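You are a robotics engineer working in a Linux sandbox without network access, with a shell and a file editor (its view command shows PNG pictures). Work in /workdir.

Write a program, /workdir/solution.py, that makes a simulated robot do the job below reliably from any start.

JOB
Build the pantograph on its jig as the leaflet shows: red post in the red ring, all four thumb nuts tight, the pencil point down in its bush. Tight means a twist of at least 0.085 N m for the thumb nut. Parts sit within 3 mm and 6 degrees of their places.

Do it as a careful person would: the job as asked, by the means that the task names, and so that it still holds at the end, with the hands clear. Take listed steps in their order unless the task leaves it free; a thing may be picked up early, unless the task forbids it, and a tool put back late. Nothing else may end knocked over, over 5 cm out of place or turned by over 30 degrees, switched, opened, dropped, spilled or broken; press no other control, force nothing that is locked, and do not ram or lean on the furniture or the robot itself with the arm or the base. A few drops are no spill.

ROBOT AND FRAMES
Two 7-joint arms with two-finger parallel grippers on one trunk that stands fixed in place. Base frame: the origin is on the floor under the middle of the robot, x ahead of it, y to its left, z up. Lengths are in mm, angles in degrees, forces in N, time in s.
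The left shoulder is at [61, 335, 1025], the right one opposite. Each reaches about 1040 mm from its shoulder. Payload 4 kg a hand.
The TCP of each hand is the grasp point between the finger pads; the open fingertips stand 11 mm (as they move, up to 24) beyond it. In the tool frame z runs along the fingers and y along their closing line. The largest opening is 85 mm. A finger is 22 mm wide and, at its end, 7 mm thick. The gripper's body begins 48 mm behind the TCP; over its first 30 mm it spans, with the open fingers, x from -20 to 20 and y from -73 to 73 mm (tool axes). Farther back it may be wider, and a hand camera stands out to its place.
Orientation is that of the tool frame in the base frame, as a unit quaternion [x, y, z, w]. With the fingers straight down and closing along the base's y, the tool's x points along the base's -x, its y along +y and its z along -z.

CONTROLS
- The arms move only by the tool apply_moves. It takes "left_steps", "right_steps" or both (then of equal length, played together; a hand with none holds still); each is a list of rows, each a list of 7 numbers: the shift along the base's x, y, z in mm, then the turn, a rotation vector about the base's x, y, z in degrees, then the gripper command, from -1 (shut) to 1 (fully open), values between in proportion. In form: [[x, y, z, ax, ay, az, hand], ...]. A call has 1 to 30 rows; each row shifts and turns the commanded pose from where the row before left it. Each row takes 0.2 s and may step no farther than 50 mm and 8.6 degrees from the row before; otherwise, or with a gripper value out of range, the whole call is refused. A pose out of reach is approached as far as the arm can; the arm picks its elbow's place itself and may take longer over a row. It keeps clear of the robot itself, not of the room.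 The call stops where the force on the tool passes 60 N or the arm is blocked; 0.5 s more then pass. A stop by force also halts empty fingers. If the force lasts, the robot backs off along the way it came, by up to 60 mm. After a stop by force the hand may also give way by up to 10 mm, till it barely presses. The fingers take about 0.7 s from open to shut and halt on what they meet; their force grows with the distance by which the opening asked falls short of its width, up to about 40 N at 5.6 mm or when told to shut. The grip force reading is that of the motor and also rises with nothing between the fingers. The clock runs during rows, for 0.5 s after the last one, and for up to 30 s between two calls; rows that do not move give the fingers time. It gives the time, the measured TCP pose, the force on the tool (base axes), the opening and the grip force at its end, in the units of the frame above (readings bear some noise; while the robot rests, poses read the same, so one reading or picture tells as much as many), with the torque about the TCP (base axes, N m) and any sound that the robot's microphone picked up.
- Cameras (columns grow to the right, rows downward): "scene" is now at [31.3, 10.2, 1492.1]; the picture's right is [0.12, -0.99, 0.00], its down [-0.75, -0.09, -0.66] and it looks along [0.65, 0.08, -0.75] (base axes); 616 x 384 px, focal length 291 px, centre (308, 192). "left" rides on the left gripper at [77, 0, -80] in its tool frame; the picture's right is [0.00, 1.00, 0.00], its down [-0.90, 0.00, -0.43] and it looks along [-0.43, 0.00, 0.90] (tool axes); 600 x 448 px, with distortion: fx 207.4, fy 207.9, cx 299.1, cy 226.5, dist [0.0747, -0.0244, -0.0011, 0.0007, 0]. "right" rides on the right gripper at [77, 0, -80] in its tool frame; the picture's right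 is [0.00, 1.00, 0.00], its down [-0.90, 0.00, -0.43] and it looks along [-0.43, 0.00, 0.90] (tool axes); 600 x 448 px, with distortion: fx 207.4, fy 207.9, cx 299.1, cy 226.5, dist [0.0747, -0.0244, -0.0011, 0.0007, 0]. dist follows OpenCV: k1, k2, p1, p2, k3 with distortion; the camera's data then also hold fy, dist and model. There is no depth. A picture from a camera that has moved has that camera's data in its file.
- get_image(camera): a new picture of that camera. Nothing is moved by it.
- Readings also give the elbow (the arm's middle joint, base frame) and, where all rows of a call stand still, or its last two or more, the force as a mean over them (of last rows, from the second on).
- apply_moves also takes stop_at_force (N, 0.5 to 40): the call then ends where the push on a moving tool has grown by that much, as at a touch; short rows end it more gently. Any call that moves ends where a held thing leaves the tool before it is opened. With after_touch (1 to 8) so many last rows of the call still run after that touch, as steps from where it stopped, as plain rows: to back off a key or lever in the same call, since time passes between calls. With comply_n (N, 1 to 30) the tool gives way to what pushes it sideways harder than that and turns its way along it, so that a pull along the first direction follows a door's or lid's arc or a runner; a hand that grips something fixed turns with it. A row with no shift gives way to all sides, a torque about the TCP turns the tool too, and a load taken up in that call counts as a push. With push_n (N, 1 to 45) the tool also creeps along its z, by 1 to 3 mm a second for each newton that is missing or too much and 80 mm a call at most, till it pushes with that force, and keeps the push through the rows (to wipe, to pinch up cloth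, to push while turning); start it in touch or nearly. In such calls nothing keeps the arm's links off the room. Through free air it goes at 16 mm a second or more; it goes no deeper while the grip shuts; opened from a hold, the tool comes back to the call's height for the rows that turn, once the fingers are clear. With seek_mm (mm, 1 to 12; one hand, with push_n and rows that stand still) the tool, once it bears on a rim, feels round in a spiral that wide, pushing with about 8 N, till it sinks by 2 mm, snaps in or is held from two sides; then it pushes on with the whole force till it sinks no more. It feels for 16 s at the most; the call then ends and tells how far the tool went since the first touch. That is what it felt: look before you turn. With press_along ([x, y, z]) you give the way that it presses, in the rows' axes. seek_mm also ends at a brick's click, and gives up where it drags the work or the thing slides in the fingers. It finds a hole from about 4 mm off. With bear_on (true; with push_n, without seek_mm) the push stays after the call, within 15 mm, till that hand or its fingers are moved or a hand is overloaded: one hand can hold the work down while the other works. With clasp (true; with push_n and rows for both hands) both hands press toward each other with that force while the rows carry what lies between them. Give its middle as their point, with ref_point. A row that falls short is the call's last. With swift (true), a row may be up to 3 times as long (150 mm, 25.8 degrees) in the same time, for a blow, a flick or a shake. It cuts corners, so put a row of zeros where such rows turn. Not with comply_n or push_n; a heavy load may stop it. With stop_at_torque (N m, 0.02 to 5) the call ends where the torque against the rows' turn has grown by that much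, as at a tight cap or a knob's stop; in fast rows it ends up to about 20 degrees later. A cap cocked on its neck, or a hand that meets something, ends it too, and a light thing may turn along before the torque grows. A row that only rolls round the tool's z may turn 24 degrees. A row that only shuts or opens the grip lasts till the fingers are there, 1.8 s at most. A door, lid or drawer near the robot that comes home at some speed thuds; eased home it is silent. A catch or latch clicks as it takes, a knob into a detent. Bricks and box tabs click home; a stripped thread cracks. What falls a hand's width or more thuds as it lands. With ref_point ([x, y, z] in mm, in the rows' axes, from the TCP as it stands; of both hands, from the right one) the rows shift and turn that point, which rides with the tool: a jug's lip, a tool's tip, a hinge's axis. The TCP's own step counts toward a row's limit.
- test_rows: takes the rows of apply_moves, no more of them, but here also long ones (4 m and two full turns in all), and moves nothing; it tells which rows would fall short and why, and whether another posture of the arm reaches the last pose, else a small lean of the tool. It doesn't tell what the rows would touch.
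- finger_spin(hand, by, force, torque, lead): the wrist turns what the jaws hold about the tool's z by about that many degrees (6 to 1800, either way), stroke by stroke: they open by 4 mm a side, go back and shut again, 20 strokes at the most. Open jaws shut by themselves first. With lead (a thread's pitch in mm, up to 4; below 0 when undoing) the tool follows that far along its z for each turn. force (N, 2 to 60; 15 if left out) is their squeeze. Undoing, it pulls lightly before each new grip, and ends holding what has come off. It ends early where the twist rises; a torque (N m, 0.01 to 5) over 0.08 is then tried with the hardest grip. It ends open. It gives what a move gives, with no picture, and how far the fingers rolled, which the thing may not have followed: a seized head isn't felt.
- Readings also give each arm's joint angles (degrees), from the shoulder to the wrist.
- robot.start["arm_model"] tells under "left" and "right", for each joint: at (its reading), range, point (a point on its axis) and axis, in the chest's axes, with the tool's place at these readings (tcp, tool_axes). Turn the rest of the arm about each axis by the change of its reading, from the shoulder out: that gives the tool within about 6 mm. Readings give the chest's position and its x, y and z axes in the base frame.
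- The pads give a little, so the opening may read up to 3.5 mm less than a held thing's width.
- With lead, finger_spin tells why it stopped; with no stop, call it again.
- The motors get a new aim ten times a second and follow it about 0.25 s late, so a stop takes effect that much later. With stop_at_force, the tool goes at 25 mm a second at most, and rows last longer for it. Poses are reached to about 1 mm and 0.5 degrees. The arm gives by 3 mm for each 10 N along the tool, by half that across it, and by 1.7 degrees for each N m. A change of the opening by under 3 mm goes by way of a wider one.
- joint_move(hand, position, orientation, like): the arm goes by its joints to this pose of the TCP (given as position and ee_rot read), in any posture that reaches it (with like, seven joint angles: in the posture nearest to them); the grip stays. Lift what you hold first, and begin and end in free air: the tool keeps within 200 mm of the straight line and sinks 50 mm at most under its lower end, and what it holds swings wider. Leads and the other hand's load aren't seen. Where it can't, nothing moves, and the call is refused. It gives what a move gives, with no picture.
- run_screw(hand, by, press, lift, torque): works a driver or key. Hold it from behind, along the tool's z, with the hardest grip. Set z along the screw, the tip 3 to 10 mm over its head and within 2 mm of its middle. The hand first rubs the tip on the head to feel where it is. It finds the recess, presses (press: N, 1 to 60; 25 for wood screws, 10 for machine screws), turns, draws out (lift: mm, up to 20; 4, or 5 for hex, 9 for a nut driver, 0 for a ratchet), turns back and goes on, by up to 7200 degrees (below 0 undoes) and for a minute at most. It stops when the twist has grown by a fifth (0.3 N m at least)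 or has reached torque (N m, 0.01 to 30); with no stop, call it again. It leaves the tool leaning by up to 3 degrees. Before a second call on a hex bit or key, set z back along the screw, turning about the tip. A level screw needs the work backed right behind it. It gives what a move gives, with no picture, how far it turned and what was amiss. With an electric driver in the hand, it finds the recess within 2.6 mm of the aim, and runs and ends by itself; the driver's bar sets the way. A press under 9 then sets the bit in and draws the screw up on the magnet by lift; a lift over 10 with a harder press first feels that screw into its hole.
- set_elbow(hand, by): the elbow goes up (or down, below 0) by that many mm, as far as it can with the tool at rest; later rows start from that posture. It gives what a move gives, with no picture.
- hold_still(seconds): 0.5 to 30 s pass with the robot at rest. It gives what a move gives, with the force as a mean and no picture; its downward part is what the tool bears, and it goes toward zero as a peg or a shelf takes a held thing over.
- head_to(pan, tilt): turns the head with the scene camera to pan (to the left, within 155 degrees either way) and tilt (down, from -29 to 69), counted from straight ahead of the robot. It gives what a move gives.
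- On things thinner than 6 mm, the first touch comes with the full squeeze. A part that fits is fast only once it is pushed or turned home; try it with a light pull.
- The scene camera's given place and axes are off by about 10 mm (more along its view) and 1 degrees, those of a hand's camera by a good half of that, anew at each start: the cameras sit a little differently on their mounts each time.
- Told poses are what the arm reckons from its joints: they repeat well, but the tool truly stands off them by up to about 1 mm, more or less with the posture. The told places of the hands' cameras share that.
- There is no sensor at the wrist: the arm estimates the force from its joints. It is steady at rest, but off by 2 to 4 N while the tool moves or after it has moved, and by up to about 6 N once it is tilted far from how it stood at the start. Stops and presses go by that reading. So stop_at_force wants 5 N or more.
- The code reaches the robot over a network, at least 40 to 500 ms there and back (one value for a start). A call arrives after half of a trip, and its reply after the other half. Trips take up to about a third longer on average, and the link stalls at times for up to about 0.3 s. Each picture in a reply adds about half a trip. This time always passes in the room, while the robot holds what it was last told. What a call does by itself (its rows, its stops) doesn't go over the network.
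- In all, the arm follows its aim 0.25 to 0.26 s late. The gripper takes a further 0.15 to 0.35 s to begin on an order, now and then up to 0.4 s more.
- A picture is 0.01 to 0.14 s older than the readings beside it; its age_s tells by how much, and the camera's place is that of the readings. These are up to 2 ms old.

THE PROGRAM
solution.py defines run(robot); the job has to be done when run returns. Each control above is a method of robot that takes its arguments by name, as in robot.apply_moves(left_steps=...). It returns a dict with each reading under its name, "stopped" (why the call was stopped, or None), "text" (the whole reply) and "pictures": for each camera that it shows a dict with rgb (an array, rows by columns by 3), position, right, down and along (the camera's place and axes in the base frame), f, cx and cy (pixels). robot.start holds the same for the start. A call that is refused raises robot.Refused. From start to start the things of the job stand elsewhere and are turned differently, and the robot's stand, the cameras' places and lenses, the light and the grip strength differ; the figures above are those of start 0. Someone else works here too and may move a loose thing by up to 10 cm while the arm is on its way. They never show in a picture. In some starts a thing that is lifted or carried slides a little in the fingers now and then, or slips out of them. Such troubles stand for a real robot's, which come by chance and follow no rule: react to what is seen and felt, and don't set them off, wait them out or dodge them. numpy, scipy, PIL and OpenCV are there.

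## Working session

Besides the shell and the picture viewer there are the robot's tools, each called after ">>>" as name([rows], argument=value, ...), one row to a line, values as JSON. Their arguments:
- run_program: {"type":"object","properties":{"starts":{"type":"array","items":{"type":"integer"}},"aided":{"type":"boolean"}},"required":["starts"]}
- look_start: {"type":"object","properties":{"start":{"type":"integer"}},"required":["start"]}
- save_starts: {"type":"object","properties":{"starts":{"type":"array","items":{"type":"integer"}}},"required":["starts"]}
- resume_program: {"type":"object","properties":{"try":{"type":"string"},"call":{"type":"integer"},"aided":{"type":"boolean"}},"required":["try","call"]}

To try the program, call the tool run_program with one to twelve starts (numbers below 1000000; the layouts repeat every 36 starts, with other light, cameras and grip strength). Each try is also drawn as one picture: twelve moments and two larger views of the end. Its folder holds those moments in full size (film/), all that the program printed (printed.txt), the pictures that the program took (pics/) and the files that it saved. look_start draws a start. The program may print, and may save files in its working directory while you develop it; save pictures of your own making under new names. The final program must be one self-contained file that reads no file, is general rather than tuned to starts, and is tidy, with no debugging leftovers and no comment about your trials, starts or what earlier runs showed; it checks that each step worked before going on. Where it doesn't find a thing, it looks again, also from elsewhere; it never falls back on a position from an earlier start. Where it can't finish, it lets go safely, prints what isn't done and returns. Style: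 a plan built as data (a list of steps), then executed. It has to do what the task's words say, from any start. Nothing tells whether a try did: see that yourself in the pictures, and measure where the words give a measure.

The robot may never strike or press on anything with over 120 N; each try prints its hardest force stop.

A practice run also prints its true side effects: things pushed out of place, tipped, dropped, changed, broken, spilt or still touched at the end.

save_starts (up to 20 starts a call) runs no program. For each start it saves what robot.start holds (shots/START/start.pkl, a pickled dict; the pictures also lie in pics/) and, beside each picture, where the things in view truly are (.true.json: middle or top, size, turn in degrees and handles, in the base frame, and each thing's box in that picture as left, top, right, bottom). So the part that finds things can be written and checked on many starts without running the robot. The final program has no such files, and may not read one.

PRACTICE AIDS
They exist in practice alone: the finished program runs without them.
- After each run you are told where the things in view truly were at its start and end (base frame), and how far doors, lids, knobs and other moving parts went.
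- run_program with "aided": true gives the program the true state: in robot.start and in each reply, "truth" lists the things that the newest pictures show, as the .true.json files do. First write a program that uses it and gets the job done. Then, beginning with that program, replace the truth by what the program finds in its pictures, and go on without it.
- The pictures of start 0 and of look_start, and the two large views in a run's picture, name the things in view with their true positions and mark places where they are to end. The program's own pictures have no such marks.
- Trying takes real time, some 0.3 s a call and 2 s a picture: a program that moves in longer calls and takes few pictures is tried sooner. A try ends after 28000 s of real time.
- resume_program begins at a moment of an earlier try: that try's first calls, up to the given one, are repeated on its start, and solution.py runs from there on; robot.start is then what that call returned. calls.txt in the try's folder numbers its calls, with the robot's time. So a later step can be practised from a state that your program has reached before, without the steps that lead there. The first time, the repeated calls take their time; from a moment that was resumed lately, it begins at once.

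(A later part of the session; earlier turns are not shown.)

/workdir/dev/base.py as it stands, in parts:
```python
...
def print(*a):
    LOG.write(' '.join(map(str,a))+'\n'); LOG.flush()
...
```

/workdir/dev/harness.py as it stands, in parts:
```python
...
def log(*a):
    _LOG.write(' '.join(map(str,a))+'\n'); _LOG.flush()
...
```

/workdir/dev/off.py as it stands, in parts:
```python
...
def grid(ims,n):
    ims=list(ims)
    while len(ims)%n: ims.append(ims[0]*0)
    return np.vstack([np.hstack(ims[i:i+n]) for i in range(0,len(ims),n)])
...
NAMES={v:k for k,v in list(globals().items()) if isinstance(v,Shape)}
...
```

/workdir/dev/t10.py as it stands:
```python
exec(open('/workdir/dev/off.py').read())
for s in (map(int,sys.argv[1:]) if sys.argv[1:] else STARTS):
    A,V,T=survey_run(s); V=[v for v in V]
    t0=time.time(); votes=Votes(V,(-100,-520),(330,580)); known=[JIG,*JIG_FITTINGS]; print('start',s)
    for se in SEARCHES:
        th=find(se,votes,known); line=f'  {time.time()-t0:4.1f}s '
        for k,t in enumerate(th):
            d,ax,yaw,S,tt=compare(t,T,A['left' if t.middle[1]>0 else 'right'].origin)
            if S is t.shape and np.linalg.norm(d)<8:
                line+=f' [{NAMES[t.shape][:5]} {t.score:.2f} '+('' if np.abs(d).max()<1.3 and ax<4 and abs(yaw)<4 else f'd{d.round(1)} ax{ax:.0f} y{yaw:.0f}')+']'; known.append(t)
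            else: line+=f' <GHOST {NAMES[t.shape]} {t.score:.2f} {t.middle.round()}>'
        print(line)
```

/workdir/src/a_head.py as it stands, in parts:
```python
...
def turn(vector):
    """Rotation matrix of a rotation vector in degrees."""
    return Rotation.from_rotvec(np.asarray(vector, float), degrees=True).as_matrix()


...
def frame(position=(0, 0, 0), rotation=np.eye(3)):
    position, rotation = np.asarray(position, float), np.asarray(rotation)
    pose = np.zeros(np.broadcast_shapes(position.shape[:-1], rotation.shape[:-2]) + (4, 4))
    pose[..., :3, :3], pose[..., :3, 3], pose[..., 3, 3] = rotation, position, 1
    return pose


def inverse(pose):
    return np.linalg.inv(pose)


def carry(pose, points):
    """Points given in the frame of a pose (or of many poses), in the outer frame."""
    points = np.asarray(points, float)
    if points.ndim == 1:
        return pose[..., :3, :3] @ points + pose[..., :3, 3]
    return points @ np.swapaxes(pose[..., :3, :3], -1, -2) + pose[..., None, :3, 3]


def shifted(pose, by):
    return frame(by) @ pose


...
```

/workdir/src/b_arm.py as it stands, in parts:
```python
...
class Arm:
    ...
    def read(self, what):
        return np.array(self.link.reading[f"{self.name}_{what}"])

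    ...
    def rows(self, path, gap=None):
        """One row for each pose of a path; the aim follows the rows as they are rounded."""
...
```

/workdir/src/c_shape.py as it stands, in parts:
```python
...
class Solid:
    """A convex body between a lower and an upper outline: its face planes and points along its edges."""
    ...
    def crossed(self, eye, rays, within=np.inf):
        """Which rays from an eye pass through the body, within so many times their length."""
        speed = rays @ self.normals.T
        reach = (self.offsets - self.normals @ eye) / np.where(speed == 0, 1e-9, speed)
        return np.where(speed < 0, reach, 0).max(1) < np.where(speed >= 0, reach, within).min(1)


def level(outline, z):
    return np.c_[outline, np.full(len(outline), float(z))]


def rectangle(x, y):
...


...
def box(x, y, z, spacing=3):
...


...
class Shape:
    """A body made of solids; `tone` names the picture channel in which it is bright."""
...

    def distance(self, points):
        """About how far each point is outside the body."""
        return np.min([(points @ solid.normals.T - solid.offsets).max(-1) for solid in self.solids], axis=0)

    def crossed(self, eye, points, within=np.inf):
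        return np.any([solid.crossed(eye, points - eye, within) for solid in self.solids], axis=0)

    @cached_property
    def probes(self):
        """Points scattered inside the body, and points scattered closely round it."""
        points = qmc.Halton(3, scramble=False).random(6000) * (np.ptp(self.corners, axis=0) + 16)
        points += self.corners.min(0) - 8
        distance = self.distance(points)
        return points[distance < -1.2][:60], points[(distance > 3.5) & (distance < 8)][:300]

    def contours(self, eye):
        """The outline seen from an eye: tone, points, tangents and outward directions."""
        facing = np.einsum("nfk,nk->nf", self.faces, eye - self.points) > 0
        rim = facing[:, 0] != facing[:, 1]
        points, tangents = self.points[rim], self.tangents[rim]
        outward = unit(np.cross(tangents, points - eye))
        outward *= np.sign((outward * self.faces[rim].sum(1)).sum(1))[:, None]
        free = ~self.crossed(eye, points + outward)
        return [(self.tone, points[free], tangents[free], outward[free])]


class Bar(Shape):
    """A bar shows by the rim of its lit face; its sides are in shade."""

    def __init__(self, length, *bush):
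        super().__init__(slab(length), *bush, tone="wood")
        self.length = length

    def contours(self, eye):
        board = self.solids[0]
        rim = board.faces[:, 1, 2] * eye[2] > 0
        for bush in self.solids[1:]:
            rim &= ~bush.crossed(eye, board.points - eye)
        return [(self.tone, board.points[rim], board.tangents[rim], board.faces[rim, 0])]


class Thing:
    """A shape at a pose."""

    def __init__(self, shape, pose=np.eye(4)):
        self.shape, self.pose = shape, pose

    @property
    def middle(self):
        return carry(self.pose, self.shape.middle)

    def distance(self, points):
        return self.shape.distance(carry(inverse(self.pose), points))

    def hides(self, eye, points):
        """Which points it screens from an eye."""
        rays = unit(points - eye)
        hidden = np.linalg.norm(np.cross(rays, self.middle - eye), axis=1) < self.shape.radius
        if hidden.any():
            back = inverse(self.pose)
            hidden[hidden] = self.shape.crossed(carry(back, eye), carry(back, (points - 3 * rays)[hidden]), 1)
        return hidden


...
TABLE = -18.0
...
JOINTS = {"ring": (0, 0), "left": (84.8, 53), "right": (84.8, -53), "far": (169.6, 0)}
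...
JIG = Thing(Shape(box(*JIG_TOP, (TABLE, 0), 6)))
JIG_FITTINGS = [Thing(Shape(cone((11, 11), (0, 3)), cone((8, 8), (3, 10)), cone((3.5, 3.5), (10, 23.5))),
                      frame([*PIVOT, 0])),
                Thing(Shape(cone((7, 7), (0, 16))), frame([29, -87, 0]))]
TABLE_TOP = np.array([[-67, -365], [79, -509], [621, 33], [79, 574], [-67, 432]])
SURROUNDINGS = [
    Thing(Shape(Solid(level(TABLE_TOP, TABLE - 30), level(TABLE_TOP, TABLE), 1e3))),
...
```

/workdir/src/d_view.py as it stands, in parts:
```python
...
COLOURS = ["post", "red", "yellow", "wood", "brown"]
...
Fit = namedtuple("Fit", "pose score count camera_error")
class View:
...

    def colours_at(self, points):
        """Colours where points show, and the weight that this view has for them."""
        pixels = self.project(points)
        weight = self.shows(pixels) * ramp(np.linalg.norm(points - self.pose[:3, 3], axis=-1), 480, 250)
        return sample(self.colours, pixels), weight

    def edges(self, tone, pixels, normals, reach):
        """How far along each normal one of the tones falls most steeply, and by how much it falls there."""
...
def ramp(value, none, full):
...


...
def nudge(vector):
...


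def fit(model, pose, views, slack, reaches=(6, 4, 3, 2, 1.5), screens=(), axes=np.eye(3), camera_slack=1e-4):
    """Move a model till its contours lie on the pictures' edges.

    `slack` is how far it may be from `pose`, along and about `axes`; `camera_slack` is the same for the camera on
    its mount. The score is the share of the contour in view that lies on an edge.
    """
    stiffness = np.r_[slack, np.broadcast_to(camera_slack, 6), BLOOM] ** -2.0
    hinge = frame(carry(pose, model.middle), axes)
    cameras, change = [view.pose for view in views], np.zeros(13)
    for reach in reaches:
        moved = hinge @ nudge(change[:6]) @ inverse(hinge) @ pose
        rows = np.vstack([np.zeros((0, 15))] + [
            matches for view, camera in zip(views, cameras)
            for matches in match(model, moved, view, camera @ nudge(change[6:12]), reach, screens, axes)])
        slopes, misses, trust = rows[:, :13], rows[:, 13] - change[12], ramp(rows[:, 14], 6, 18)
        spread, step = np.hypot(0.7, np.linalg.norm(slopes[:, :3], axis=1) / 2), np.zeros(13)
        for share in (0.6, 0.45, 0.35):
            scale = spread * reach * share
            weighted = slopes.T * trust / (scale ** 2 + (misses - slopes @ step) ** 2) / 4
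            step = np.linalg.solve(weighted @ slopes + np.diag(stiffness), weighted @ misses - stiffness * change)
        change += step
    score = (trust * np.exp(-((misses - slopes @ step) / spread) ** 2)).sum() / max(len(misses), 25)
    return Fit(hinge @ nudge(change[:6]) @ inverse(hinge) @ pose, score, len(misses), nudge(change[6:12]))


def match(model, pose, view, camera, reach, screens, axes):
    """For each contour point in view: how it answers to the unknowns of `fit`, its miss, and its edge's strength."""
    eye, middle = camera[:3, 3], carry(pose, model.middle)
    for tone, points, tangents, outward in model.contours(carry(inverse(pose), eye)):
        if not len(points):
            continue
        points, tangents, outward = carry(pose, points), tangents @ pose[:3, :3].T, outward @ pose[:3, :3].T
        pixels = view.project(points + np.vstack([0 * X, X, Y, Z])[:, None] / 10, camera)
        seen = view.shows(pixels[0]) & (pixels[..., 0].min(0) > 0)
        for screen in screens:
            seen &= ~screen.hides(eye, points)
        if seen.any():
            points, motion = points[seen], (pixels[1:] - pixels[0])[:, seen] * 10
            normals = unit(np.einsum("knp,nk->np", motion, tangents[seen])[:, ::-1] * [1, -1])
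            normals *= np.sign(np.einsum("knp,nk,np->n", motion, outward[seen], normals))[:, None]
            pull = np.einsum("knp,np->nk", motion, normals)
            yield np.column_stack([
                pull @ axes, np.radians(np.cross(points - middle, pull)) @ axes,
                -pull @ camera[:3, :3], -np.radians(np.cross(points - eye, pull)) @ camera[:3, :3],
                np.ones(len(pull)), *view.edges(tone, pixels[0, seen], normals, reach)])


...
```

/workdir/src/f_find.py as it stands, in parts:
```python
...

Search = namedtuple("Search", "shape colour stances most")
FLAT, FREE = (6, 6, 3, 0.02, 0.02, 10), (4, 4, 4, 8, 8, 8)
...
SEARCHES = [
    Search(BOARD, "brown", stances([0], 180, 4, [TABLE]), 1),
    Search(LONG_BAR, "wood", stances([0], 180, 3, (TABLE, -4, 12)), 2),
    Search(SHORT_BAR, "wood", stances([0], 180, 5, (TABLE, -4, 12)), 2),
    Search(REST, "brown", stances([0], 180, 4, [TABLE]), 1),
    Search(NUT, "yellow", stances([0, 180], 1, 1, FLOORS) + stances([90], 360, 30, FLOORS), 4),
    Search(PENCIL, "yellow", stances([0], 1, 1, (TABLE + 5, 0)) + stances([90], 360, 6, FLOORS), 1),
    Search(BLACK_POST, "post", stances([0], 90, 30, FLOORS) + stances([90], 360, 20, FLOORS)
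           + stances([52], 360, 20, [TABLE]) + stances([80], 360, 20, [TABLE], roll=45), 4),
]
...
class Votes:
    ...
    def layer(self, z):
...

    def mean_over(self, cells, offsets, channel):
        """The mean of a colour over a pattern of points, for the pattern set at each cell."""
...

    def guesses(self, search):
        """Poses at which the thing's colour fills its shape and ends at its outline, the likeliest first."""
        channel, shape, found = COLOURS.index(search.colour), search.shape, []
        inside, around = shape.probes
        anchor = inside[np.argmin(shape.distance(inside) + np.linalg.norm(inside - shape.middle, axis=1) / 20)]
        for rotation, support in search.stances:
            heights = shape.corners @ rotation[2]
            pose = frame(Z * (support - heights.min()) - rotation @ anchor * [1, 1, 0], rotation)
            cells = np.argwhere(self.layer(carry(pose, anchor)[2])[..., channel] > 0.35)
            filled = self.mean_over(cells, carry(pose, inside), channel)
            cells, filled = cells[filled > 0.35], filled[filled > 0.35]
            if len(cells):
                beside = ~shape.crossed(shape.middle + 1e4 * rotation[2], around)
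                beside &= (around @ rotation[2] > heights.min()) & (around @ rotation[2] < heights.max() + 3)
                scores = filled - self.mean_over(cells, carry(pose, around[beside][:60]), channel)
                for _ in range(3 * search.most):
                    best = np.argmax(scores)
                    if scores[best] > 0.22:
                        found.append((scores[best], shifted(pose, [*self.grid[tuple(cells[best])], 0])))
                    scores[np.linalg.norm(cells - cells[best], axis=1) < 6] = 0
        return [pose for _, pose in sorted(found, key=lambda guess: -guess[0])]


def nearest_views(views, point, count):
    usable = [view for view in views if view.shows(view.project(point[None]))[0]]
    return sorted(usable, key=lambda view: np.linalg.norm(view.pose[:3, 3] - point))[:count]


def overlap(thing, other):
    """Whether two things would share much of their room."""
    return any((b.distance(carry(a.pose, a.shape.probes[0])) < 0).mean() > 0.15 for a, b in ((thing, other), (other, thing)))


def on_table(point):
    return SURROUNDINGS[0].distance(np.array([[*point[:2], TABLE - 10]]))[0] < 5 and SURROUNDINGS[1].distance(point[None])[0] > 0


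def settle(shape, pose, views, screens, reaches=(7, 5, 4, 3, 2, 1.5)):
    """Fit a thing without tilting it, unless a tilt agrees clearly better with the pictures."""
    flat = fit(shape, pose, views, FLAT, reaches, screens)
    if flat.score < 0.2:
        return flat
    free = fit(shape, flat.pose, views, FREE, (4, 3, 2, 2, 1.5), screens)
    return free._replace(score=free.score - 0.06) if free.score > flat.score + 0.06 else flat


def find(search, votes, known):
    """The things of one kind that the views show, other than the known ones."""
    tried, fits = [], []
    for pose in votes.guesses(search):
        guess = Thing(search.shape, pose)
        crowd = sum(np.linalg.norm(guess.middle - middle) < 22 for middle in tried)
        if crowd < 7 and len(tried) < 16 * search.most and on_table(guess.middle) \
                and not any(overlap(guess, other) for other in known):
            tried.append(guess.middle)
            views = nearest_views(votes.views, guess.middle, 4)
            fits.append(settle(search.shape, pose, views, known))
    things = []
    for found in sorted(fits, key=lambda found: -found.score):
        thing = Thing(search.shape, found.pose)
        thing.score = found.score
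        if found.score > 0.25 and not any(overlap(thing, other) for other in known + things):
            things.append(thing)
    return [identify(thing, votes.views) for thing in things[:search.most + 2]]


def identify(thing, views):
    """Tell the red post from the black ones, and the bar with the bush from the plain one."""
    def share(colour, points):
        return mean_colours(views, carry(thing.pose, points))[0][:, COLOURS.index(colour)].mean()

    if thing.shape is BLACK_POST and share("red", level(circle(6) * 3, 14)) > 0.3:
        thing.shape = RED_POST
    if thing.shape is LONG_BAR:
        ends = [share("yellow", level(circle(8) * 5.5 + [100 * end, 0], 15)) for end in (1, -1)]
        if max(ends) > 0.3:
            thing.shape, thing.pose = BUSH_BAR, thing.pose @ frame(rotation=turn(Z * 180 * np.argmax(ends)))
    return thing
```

```bash
cd /workdir && python3 - <<'E'
s=open('src/d_view.py').read()
a=s.index('    @cached_property\n    def colours'); b=s.index('    def colours_at')
s=s[:a]+'''    @cached_property
    def backdrop(self):
        """Where the picture would show the bare table, and where the jig's bare top, with nothing lying about."""
        lens, (height, width) = self.picture, self.rgb.shape[:2]
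        pixels = np.stack(np.meshgrid(np.arange(1.0, width, 2), np.arange(1.0, height, 2)), -1).reshape(-1, 1, 2)
        matrix = np.array([[lens["f"], 0, lens["cx"]], [0, lens["fy"], lens["cy"]], [0, 0, 1]])
        rays = level(cv2.undistortPoints(pixels, matrix, np.array(lens["dist"]))[:, 0], 1) @ self.pose[:3, :3].T
        eye, rays[:, 2] = self.pose[:3, 3], np.minimum(rays[:, 2], -0.01)
        on_table, on_jig = (eye + rays * ((z - eye[2]) / rays[:, 2:]) for z in (TABLE, 0))
        table = (DESK.distance(on_table - 5 * Z) < 0) & ~JIG.hides(eye, on_table) & ~LEAFLET.hides(eye, on_table)
        jig = JIG.distance(on_jig - 5 * Z) < 0
        for joint in JOINTS.values():
            jig &= np.linalg.norm(on_jig[:, :2] - joint, axis=1) > 15
        for fitting in JIG_FITTINGS:
            jig &= ~fitting.hides(eye, on_jig - 4 * Z)
        return [cv2.resize(cv2.erode(mask.reshape(height // 2, -1).astype(np.uint8), None), (width, height))
                for mask in (table, jig)]

    @cached_property
    def colours(self):
        """How much each pixel looks like each of COLOURS, from 0 to 1."""
        def shades(rgb):
            red, green, blue = np.moveaxis(np.log(rgb / self.arm.white + 10), -1, 0)
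            return red - green, green - blue, green

        table, jig = self.backdrop
        redder, yellower, light = shades(cv2.GaussianBlur(self.rgb.astype(np.float32), (0, 0), 0.8))
        grey = ramp(abs(redder), 0.11, 0.06) * ramp(abs(yellower), 0.16, 0.08) * table
        dark = ramp(shades(cv2.medianBlur(self.rgb, 51))[2] - light, 0.2, 0.45) * ramp(redder, 0.14, 0.07)
        red = ramp(redder - yellower / 2, 0.25, 0.4)
        yellow = ramp(yellower, 0.36, 0.5)
        wood = ramp(yellower - redder, 0.02, 0.08) * ramp(redder, -0.09, -0.05) * ramp(yellower, 0.05, 0.12)
        post = np.max([grey, dark, red], axis=0) * np.maximum(table | jig, 0.3)
        return np.dstack([post, red, yellow, wood * (1 - yellow), ramp(redder, 0.02, 0.08)]).astype(np.float32)

'''+s[b:]
s=s.replace('''        for screen in screens:
            seen &= ~screen.hides(eye, points)
        if seen.any():
            points, motion''','''        if seen.any():
            clear = ~np.any([screen.hides(eye, points[seen]) for screen in screens] + [~seen[seen]], axis=0)
            points, motion''')
s=s.replace("np.ones(len(pull)), *view.edges(tone, pixels[0, seen], normals, reach)])","np.ones(len(pull)), *view.edges(tone, pixels[0, seen], normals, reach), clear])")
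s=s.replace("np.zeros((0, 15))","np.zeros((0, 16))").replace("ramp(rows[:, 14], 6, 18)","ramp(rows[:, 14], 6, 18) * rows[:, 15]")
s=s.replace('''    score = (trust * np.exp(-((misses - slopes @ step) / spread) ** 2)).sum() / max(len(misses), 25)
    return Fit(hinge @ nudge(change[:6]) @ inverse(hinge) @ pose, score, len(misses), nudge(change[6:12]))''','''    count = rows[:, 15].sum()
    score = (trust * np.exp(-((misses - slopes @ step) / spread) ** 2)).sum() / max(count, 0.6 * len(rows), 25)
    return Fit(hinge @ nudge(change[:6]) @ inverse(hinge) @ pose, score, count, nudge(change[6:12]))''')
s=s.replace("its miss, and its edge's strength.","its miss, its edge's strength,\n    and whether it is clear of the screens.")
open('src/d_view.py','w').write(s)

s=open('src/c_shape.py').read()
a=s.index('SURROUNDINGS = [')
s=s[:a]+'''DESK = Thing(Shape(Solid(level(TABLE_TOP, TABLE - 30), level(TABLE_TOP, TABLE), 1e3)))
LEAFLET = Thing(Shape(Solid(level(rectangle((220, 420), (-177, 247)), TABLE),
                            level(rectangle((400, 420), (-177, 247)), 250), 10)))
WALLS = [Thing(Shape(box((0, 100), (-2e3, 2e3), (-700, 2e3), 1e4)), frame([621, 33, 0], turn(Z * yaw)))
         for yaw in (45, -45)]


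'''
open('src/c_shape.py','w').write(s)

s=open('src/f_find.py').read()
a=s.index('    def guesses'); b=s.index('def nearest_views')
s=s[:a]+'''    def guesses(self, search):
        """Poses at which the thing's colour fills its shape and ends at its outline, the likeliest first."""
        channel, shape, found = COLOURS.index(search.colour), search.shape, []
        inside, around = shape.probes
        anchor = inside[np.argmin(np.linalg.norm(inside - inside.mean(0), axis=1))]
        for rotation, support in search.stances:
            heights = shape.corners @ rotation[2]
            pose = frame(Z * (support - heights.min()) - rotation @ anchor * [1, 1, 0], rotation)
            cells = np.argwhere(self.layer(carry(pose, anchor)[2])[..., channel] > 0.3)
            filled = self.mean_over(cells, carry(pose, inside), channel)
            cells, filled = cells[filled > 0.3], filled[filled > 0.3]
            if len(cells):
                beside = ~shape.crossed(shape.middle + 1e4 * rotation[2], around)
                beside &= (around @ rotation[2] > heights.min()) & (around @ rotation[2] < heights.max() + 3)
                scores = filled - self.mean_over(cells, carry(pose, around[beside][:60]), channel)
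                while scores.max() > 0.2:
                    best = np.argmax(scores)
                    found.append((scores[best], shifted(pose, [*self.grid[tuple(cells[best])], 0])))
                    scores[np.linalg.norm(cells - cells[best], axis=1) < max(5, shape.radius / 8)] = 0
        return [Thing(shape, pose) for _, pose in sorted(found, key=lambda guess: -guess[0])]


'''+s[b:]
a=s.index('def on_table'); b=s.index('def settle')
s=s[:a]+'''def on_table(point):
    return DESK.distance(level([point[:2]], TABLE - 15))[0] < 5 and LEAFLET.distance(point[None])[0] > 0


'''+s[b:]
a=s.index('def find(search'); b=s.index('def identify')
s=s[:a]+'''def find(search, votes, known):
    """The things of one kind that the views show, other than the known ones."""
    groups, things = [], []
    for guess in votes.guesses(search):
        group = next((group for group in groups if np.linalg.norm(group[0].heart - guess.heart) < 13), None)
        if (group is None or len(group) < search.tries) and on_table(guess.heart) \\
                and not any(overlap(guess, other) for other in known):
            groups.append([guess]) if group is None else group.append(guess)
    for group in groups[:2 + 3 * search.most]:
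        views = nearest_views(votes.views, group[0].heart, 5)
        screens = [other for other in known if other.distance(group[0].heart[None])[0] < search.shape.radius + 40]
        rough = [fit(search.shape, guess.pose, views[:3], FLAT, (5, 3), screens) for guess in group]
        best = max((settle(search.shape, found.pose, views, screens)
                    for found in sorted(rough, key=lambda found: -found.score)[:4]), key=lambda found: found.score)
        things.append(Thing(search.shape, best.pose, best.score))
    accepted = []
    for thing in sorted(things, key=lambda thing: -thing.score):
        if thing.score > 0.25 and not any(overlap(thing, other) for other in known + accepted):
            accepted.append(identify(thing, votes.views))
    return accepted[:search.most + 2]


'''+s[b:]
s=s.replace('"shape colour stances most"','"shape colour stances most tries"').replace("[TABLE]), 1),","[TABLE]), 1, 3),").replace("12)), 2),","12)), 2, 4),").replace("FLOORS), 4),","FLOORS), 4, 6),").replace("FLOORS), 1),","FLOORS), 1, 4),").replace("roll=45), 4),","roll=45), 4, 60),")
s=s.replace("reaches=(7, 5, 4, 3, 2, 1.5)","reaches=(5, 4, 3, 2, 1.5)")
s=s.replace('''    return any((b.distance(carry''','''    near = np.linalg.norm(thing.middle - other.middle) < thing.shape.radius + other.shape.radius
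    return near and any((b.distance(carry''')
open('src/f_find.py','w').write(s)
s=open('src/c_shape.py').read()
s=s.replace('''    """A shape at a pose."""

    def __init__(self, shape, pose=np.eye(4)):
        self.shape, self.pose = shape, pose
''','''    """A shape at a pose, and how well pictures agreed with that."""

    def __init__(self, shape, pose=np.eye(4), score=1.0):
        self.shape, self.pose, self.score = shape, pose, score

    @property
    def heart(self):
        return carry(self.pose, self.shape.heart)
''').replace('''    def contours(self, eye):
        """The outline seen''','''    @cached_property
    def heart(self):
        """The middle of the body's bulk."""
        return np.median(self.probes[0], axis=0)

    def contours(self, eye):
        """The outline seen''')
open('src/c_shape.py','w').write(s)
s=open('dev/t10.py').read()
s=s.replace("else: line+=f' <GHOST {NAMES[t.shape]} {t.score:.2f} {t.middle.round()}>'","elif t.score>.3: line+=f' <GHOST {NAMES[t.shape]} {t.score:.2f} {t.middle.round()}>'").replace("np.abs(d).max()<1.3","np.abs(d).max()<2").replace("print(line)","out+=line").replace("; print('start',s)","; out=f'start {s}'")+"    print(out.replace('  [','[').replace(' ]',']'))\n"
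open('dev/t10.py','w').write(s)
E
(python3 dev/t10.py 3 6 28 9 > /tmp/a.txt &  python3 dev/t10.py 15 19 20 24 > /tmp/b.txt; wait); cat /tmp/a.txt /tmp/b.txt
```

```text
start 3   9.7s[BOARD 0.74]  14.8s[BUSH_ 0.93] [LONG_ 0.90]  19.2s[SHORT 0.84] [SHORT 0.82]  21.1s[REST 0.40 d[-1.7  3.4  0.7] ax0 y1]  27.0s[NUT 0.79] [NUT 0.78] [NUT 0.78] [NUT 0.77] <GHOST NUT 0.69 [ 139. -185.   17.]> <GHOST NUT 0.40 [ -1. 351. -12.]>  31.4s[PENCI 0.87] <GHOST PENCIL 0.33 [ 209. -245.    7.]>  43.2s[BLACK 0.62] [BLACK 0.58] [RED_P 0.55] [BLACK 0.51 d[ 1.3  3.3 -0.8] ax5 y-2] <GHOST RED_POST 0.35 [  14. -364.    0.]>
start 6   5.6s[BOARD 0.68]  10.9s[LONG_ 0.95] [BUSH_ 0.92]  15.8s[SHORT 0.94] [SHORT 0.92]  17.5s[REST 0.47 d[-0.4  3.8  1.] ax0 y1]  21.9s[NUT 0.83] [NUT 0.81] [NUT 0.81] [NUT 0.76] <GHOST NUT 0.34 [ 200. -211.    9.]> <GHOST NUT 0.32 [ 199. -212.   32.]>  25.2s[PENCI 0.84] <GHOST PENCIL 0.31 [ 209. -231.   10.]>  38.4s[BLACK 0.60] [BLACK 0.47] [BLACK 0.46 d[ 0.3  0.8 -4.3] ax0 y4] [RED_P 0.46 d[-0.   0.7  0.1] ax4 y45] <GHOST BLACK_POST 0.30 [ 52. 327.  -3.]>
start 28   7.8s[BOARD 0.74]  12.4s[BUSH_ 0.92]  16.6s[SHORT 0.85] [SHORT 0.82] <GHOST SHORT_BAR 0.79 [135. 268.  -1.]>  18.4s[REST 0.40]  22.3s[NUT 0.83] [NUT 0.82] [NUT 0.81] [NUT 0.81] <GHOST NUT 0.67 [ 145. -182.   18.]> <GHOST NUT 0.37 [ 63. 451.  28.]>  25.7s[PENCI 0.84] <GHOST PENCIL 0.36 [ 220. -234.    8.]>  35.9s[BLACK 0.69] [BLACK 0.55 d[-0.1 -0.4 -0.6] ax96 y-0] [BLACK 0.54] [RED_P 0.51] <GHOST BLACK_POST 0.41 [ 40. 169.  -7.]> <GHOST BLACK_POST 0.36 [ 30. 237.  -1.]>
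start 9   9.0s[BOARD 0.67]  14.0s[BUSH_ 0.93] <GHOST LONG_BAR 0.84 [ 98. 297.  -1.]>  19.0s[SHORT 0.94] [SHORT 0.91] <GHOST SHORT_BAR 0.84 [133. 287.  -1.]>  20.6s[REST 0.38 d[0.7 2.5 0.1] ax0 y0]  25.2s[NUT 0.81] [NUT 0.79] [NUT 0.78] [NUT 0.76] <GHOST NUT 0.35 [ 199. -213.   28.]> <GHOST NUT 0.33 [ 200. -213.   12.]>  28.4s[PENCI 0.78] <GHOST PENCIL 0.32 [ 218. -232.    9.]> <GHOST PENCIL 0.30 [ 205. -219.   19.]>  39.9s[BLACK 0.62] [BLACK 0.49 d[-0.3  0.3 -2.8] ax0 y-1] [BLACK 0.48 d[-0.8  0.9 -2.3] ax0 y-4] [RED_P 0.47 d[ 0.   1.1 -2.1] ax70 y1] <GHOST BLACK_POST 0.34 [  1. 313.  -2.]>
start 15   9.9s[BOARD 0.69]  14.9s[LONG_ 0.96] [BUSH_ 0.95]  19.6s[SHORT 0.96] [SHORT 0.95]  21.5s[REST 0.51 d[-1.   3.2  0.6] ax0 y0]  25.7s[NUT 0.81] [NUT 0.80] [NUT 0.78] [NUT 0.74] <GHOST NUT 0.62 [  -5. -182.   18.]> <GHOST NUT 0.34 [ 197. -214.   30.]>  29.1s[PENCI 0.81]  39.6s[BLACK 0.62] [BLACK 0.60 d[-0.7  0.1  0.1] ax74 y-0] [RED_P 0.55] [BLACK 0.47] <GHOST BLACK_POST 0.38 [ 29. 238.  -1.]>
start 19   4.8s[BOARD 0.71]  11.1s[BUSH_ 0.88] <GHOST LONG_BAR 0.79 [ 94. 316.  -0.]>  17.0s[SHORT 0.87] <GHOST SHORT_BAR 0.79 [ 37. 293.  -0.]> [SHORT 0.76] <GHOST SHORT_BAR 0.63 [140. 335.  -0.]>  18.8s[REST 0.36 d[-1.9  3.2  0.3] ax0 y0]  23.1s[NUT 0.79 d[-0.1  0.8  2.2] ax0 y0] [NUT 0.79 d[-0.1  0.1  2.5] ax0 y0] [NUT 0.77 d[0.3 0.4 2.] ax0 y0] [NUT 0.76 d[-0.1  0.7  2.4] ax0 y0] <GHOST NUT 0.39 [ 217. -256.   11.]>  27.0s[PENCI 0.80 d[0.  0.9 2.3] ax3 y0] <GHOST PENCIL 0.34 [ 228. -272.    9.]> <GHOST PENCIL 0.30 [ 226. -269.   20.]>  38.5s[BLACK 0.61] [RED_P 0.54 d[-0.5 -1.3 -0.1] ax78 y0] [BLACK 0.53 d[-0.3 -0.6  0.2] ax0 y-6] [BLACK 0.53 d[0.1 0.3 1.] ax89 y0]
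start 20   9.0s[BOARD 0.67]  13.6s[BUSH_ 0.95] [LONG_ 0.93]  17.9s[SHORT 0.92] [SHORT 0.92]  19.6s[REST 0.41 d[0.7 2.5 1.4] ax0 y0]  24.1s[NUT 0.82] [NUT 0.81] [NUT 0.81] [NUT 0.75] <GHOST NUT 0.34 [ 200. -214.   30.]> <GHOST NUT 0.34 [ -2. 321.  16.]>  28.1s[PENCI 0.81]  38.8s[BLACK 0.64] [BLACK 0.58] [RED_P 0.52] [BLACK 0.50 d[-0.9 -1.  -3.9] ax0 y-4]
start 24   9.2s[BOARD 0.67]  14.6s[BUSH_ 0.91] [LONG_ 0.91]  19.1s[SHORT 0.89] [SHORT 0.88] <GHOST SHORT_BAR 0.42 [157. 340.  -8.]>  20.7s   25.1s[NUT 0.81 d[-0.6  0.9  2.2] ax0 y0] [NUT 0.80] [NUT 0.77] [NUT 0.76] <GHOST NUT 0.62 [ 145. -182.   18.]> <GHOST NUT 0.36 [ 197. -213.    9.]>  28.6s[PENCI 0.85]  39.2s[BLACK 0.63] [RED_P 0.55] [BLACK 0.53 d[-0.6 -0.7 -0.6] ax0 y-5] [BLACK 0.52 d[-0.8 -0.3 -2.1] ax0 y-0] <GHOST BLACK_POST 0.34 [ 24. 297.  -3.]> <GHOST BLACK_POST 0.34 [ 29. 342.  -7.]>
```

```bash
cd /workdir && wc -l src/*.py dev/*.py && cat src/a_head.py src/b_arm.py
```

```text
   89 src/a_head.py
  155 src/b_arm.py
  216 src/c_shape.py
  186 src/d_view.py
   82 src/e_calib.py
  141 src/f_find.py
   63 dev/ba0.py
   63 dev/base.py
   24 dev/exp1.py
   22 dev/exp2.py
   47 dev/exp3.py
   12 dev/exp4.py
   27 dev/geo.py
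   44 dev/harness.py
   68 dev/off.py
   18 dev/t1.py
   13 dev/t10.py
   16 dev/t11.py
   28 dev/t2.py
   17 dev/t3.py
   24 dev/t4.py
   21 dev/t5.py
   17 dev/t6.py
   15 dev/t7.py
   15 dev/t8.py
   26 dev/t9.py
 1449 total
"""Build the pantograph on its jig.

Both hand cameras are calibrated on the jig. Every part is then found in pictures, gripped in a way that
clears the bench and that the arm can also reach at the part's place, set in by feel, and checked.
Lengths are in mm and angles in degrees; poses are 4x4 matrices in the frame of the jig, whose
origin is the middle of the red ring, with x toward the far pocket and z up.
"""
from collections import namedtuple
from functools import cached_property, lru_cache

import cv2
import numpy as np
from scipy import ndimage
from scipy.spatial.transform import Rotation
from scipy.stats import qmc

X, Y, Z = np.eye(3)
DOWN = np.diag([-1.0, 1.0, -1.0])


class Trouble(Exception):
    """An attempt went wrong; its step may look again and retry."""


# ---------------------------------------------------------------- geometry

def unit(v):
    return v / (np.linalg.norm(v, axis=-1, keepdims=True) + 1e-12)


def turn(vector):
    """Rotation matrix of a rotation vector in degrees."""
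    return Rotation.from_rotvec(np.asarray(vector, float), degrees=True).as_matrix()


def turn_of(matrix):
    return Rotation.from_matrix(matrix).as_rotvec(degrees=True)


def frame(position=(0, 0, 0), rotation=np.eye(3)):
    position, rotation = np.asarray(position, float), np.asarray(rotation)
    pose = np.zeros(np.broadcast_shapes(position.shape[:-1], rotation.shape[:-2]) + (4, 4))
    pose[..., :3, :3], pose[..., :3, 3], pose[..., 3, 3] = rotation, position, 1
    return pose


def inverse(pose):
    return np.linalg.inv(pose)


def carry(pose, points):
    """Points given in the frame of a pose (or of many poses), in the outer frame."""
    points = np.asarray(points, float)
    if points.ndim == 1:
        return pose[..., :3, :3] @ points + pose[..., :3, 3]
    return points @ np.swapaxes(pose[..., :3, :3], -1, -2) + pose[..., None, :3, 3]


def shifted(pose, by):
    return frame(by) @ pose


def spun(pose, about, vector):
    """A pose turned about a fixed point."""
    return frame(about, turn(vector)) @ frame(-np.asarray(about)) @ pose


def wrap(angle, period=360):
    return (angle + period / 2) % period - period / 2


def heading(vector):
    return np.degrees(np.arctan2(vector[..., 1], vector[..., 0]))


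def angle_between(a, b):
    return np.degrees(np.arccos(np.clip((unit(a) * unit(b)).sum(-1), -1, 1)))


def pointing(toward=0, lean=0, roll=0):
    """Fingers down, tipped by `lean` toward a heading; at a roll of 180 the camera is on the upper side."""
    return turn(Z * toward) @ turn(-Y * lean) @ DOWN @ turn(Z * roll)


def swing_twist(rotation):
    """Split a tool orientation into a tilt from straight down and a turn about the vertical."""
    swing = unit(np.cross(-Z, rotation[:, 2])) * angle_between(-Z, rotation[:, 2])
    return swing, heading((turn(-swing) @ rotation @ DOWN)[:, 0])


# ---------------------------------------------------------------- arms

UPPER_ARM, FOREARM, WRIST_TO_TCP = 420.8, 314.4, 309.5
WIDEST = 85.0


def tip_reach(gap):
    """How far the fingertips stand beyond the TCP at an opening."""
    return np.interp(gap, [0, 14, 21, 30, 40, 50, 68, 85], [23.9, 24.2, 24.1, 23.4, 22.3, 20.8, 16.9, 11.3])


class Link:
    """The robot together with its newest readings."""

    def __init__(self, robot):
        self.robot, self.reading = robot, robot.start

    def call(self, control, **arguments):
        try:
            reply = getattr(self.robot, control)(**arguments)
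        except self.robot.Refused as refusal:
            raise Trouble(f"{control} was refused: {refusal}") from refusal
        if "left_position" in reply:
            self.reading = reply
        return reply


class Arm:
    """One arm: its commanded pose (aim), its opening (gap), its camera and what it can reach.

    Its poses are given in the frame `origin`, which becomes the jig's frame as this arm measures it.
    """

    def __init__(self, link, name):
        self.link, self.name = link, name
        self.side = 1 if name == "left" else -1
        start = link.robot.start
        self.shoulder = np.add(start["chest position"], [*start["arm_model"][name]["point"][0][:2], 0])
        self.origin, self.camera_error, self.white = np.eye(4), np.eye(4), np.ones(3)
        self.aim, self.gap = self.pose, WIDEST

    def move_origin(self, pose):
        self.origin = self.origin @ pose
        self.aim, self.shoulder = inverse(pose) @ self.aim, carry(inverse(pose), self.shoulder)

    def read(self, what):
        return np.array(self.link.reading[f"{self.name}_{what}"])

    @property
    def pose(self):
        return inverse(self.origin) @ frame(self.read("position"), Rotation.from_quat(self.read("ee_rot")).as_matrix())

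    @property
    def width(self):
        return float(self.read("gripper_width"))

    def posture(self, poses):
        """Shoulder-to-wrist distance, wrist bend and wrist roll, with the elbow up and a little out."""
        along = poses[..., :3, 2]
        to_wrist = poses[..., :3, 3] - WRIST_TO_TCP * along - self.shoulder
        stretch = np.linalg.norm(to_wrist, axis=-1)
        line = unit(to_wrist)
        up = unit(Z - line * line[..., 2:])
        out = unit(up + 0.35 * self.side * np.cross(up, line))
        ahead = (stretch ** 2 + UPPER_ARM ** 2 - FOREARM ** 2) / (2 * stretch)
        aside = np.sqrt(np.maximum(UPPER_ARM ** 2 - ahead ** 2, 0))
        forearm = to_wrist - ahead[..., None] * line - aside[..., None] * out
        hinge = np.cross(along, forearm)
        roll = np.arctan2((hinge * poses[..., :3, 0]).sum(-1), (hinge * poses[..., :3, 1]).sum(-1))
        return stretch, angle_between(forearm, along), self.side * np.degrees(roll)

    def strain(self, poses):
        """Zero for easy poses, one at the limit of reach or of a wrist joint."""
        stretch, bend, roll = self.posture(poses)
        return np.max([(stretch - 690) / 36, (430 - stretch) / 80, (bend - 95) / 15, (25 - bend) / 15,
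                       (abs(roll) - 140) / 25, 0 * roll], axis=0)

    def path(self, poses, step=45, turn_step=8.4):
        """Small steps through the poses, turning the way that the wrist's range allows."""
        path, last, roll = [], self.aim, self.read("joint angles")[6]
        for goal in poses:
            (swing0, twist0), (swing1, twist1) = swing_twist(last[:3, :3]), swing_twist(goal[:3, :3])
            by = wrap(twist1 - twist0)
            if abs(by) > 30:
                by += 360 * np.round((self.side * (roll - self.posture(goal)[2]) - by) / 360)
            roll -= self.side * by
            shift, swing = goal[:3, 3] - last[:3, 3], swing1 - swing0
            count = int(max(1, np.ceil(np.linalg.norm(shift) / step),
                            np.ceil((abs(by) + np.linalg.norm(swing)) / turn_step / 1.5)))
            while True:
                shares = np.arange(count + 1)[:, None] / count
                turns = turn(swing0 + shares * swing) @ turn(Z * (twist0 + shares * by)) @ DOWN
                if np.linalg.norm(turn_of(turns[1:] @ turns[:-1].transpose(0, 2, 1)), axis=1).max() <= turn_step:
                    break
                count += 1
            path.extend(frame(last[:3, 3] + shares * shift, turns)[1:])
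            last = goal
        return path

    def rows(self, path, gap=None):
        """One row for each pose of a path; the aim follows the rows as they are rounded."""
        self.gap = self.gap if gap is None else gap
        rows, aim = [], self.origin @ self.aim
        for pose in path:
            pose = self.origin @ pose
            row = np.round([*(pose[:3, 3] - aim[:3, 3]), *turn_of(pose[:3, :3] @ aim[:3, :3].T)], 1)
            aim = frame(aim[:3, 3] + row[:3], turn(row[3:]) @ aim[:3, :3])
            rows.append([*row.tolist(), round(2 * self.gap / WIDEST - 1, 3)])
        self.aim = inverse(self.origin) @ aim
        return rows

    def can_follow(self, poses):
        aim = self.aim
        rows, self.aim = self.rows(self.path(poses, step=300, turn_step=60)), aim
        return "short" not in self.link.call("test_rows", **{f"{self.name}_steps": rows[:30]})["text"]

    def play(self, rows, **options):
        """Play rows; tell whether they were stopped."""
        for first in range(0, len(rows), 30):
            reply = self.link.call("apply_moves", **{f"{self.name}_steps": rows[first:first + 30]}, **options)
            if "out of reach" in reply["text"]:
                self.aim = self.pose
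                raise Trouble(f"the {self.name} hand came to the end of its reach")
            if reply["stopped"]:
                return True
        return False

    def move(self, *poses, gap=None, step=45, rest=0):
        """Go through poses in free air."""
        if self.play(self.rows(self.path([*poses, *[poses[-1]] * rest], step), gap)):
            self.aim = self.pose
            raise Trouble(f"the {self.name} hand was stopped: {self.link.reading['stopped']}")

    def grip(self, gap):
        self.move(self.aim, gap=gap)
        return self.width

    def feel(self, shift, force=6, step=2):
        """Go along a line until something is touched; tell whether that happened."""
        start, way = self.aim, unit(np.asarray(shift, float))
        touched = self.play(self.rows(self.path([shifted(start, shift)], step)), stop_at_force=force)
        if touched:
            self.aim = shifted(start, way * (way @ (self.pose[:3, 3] - start[:3, 3])))
        return touched

    def seek(self, radius, force=9):
        """Press down and feel round for the hole."""
        self.play(self.rows([self.aim] * 2), push_n=force, seek_mm=radius, press_along=[0, 0, -1])
        self.aim = self.pose

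    def look(self):
        return View(self, self.link.call("get_image", camera=self.name)["pictures"][self.name])
```

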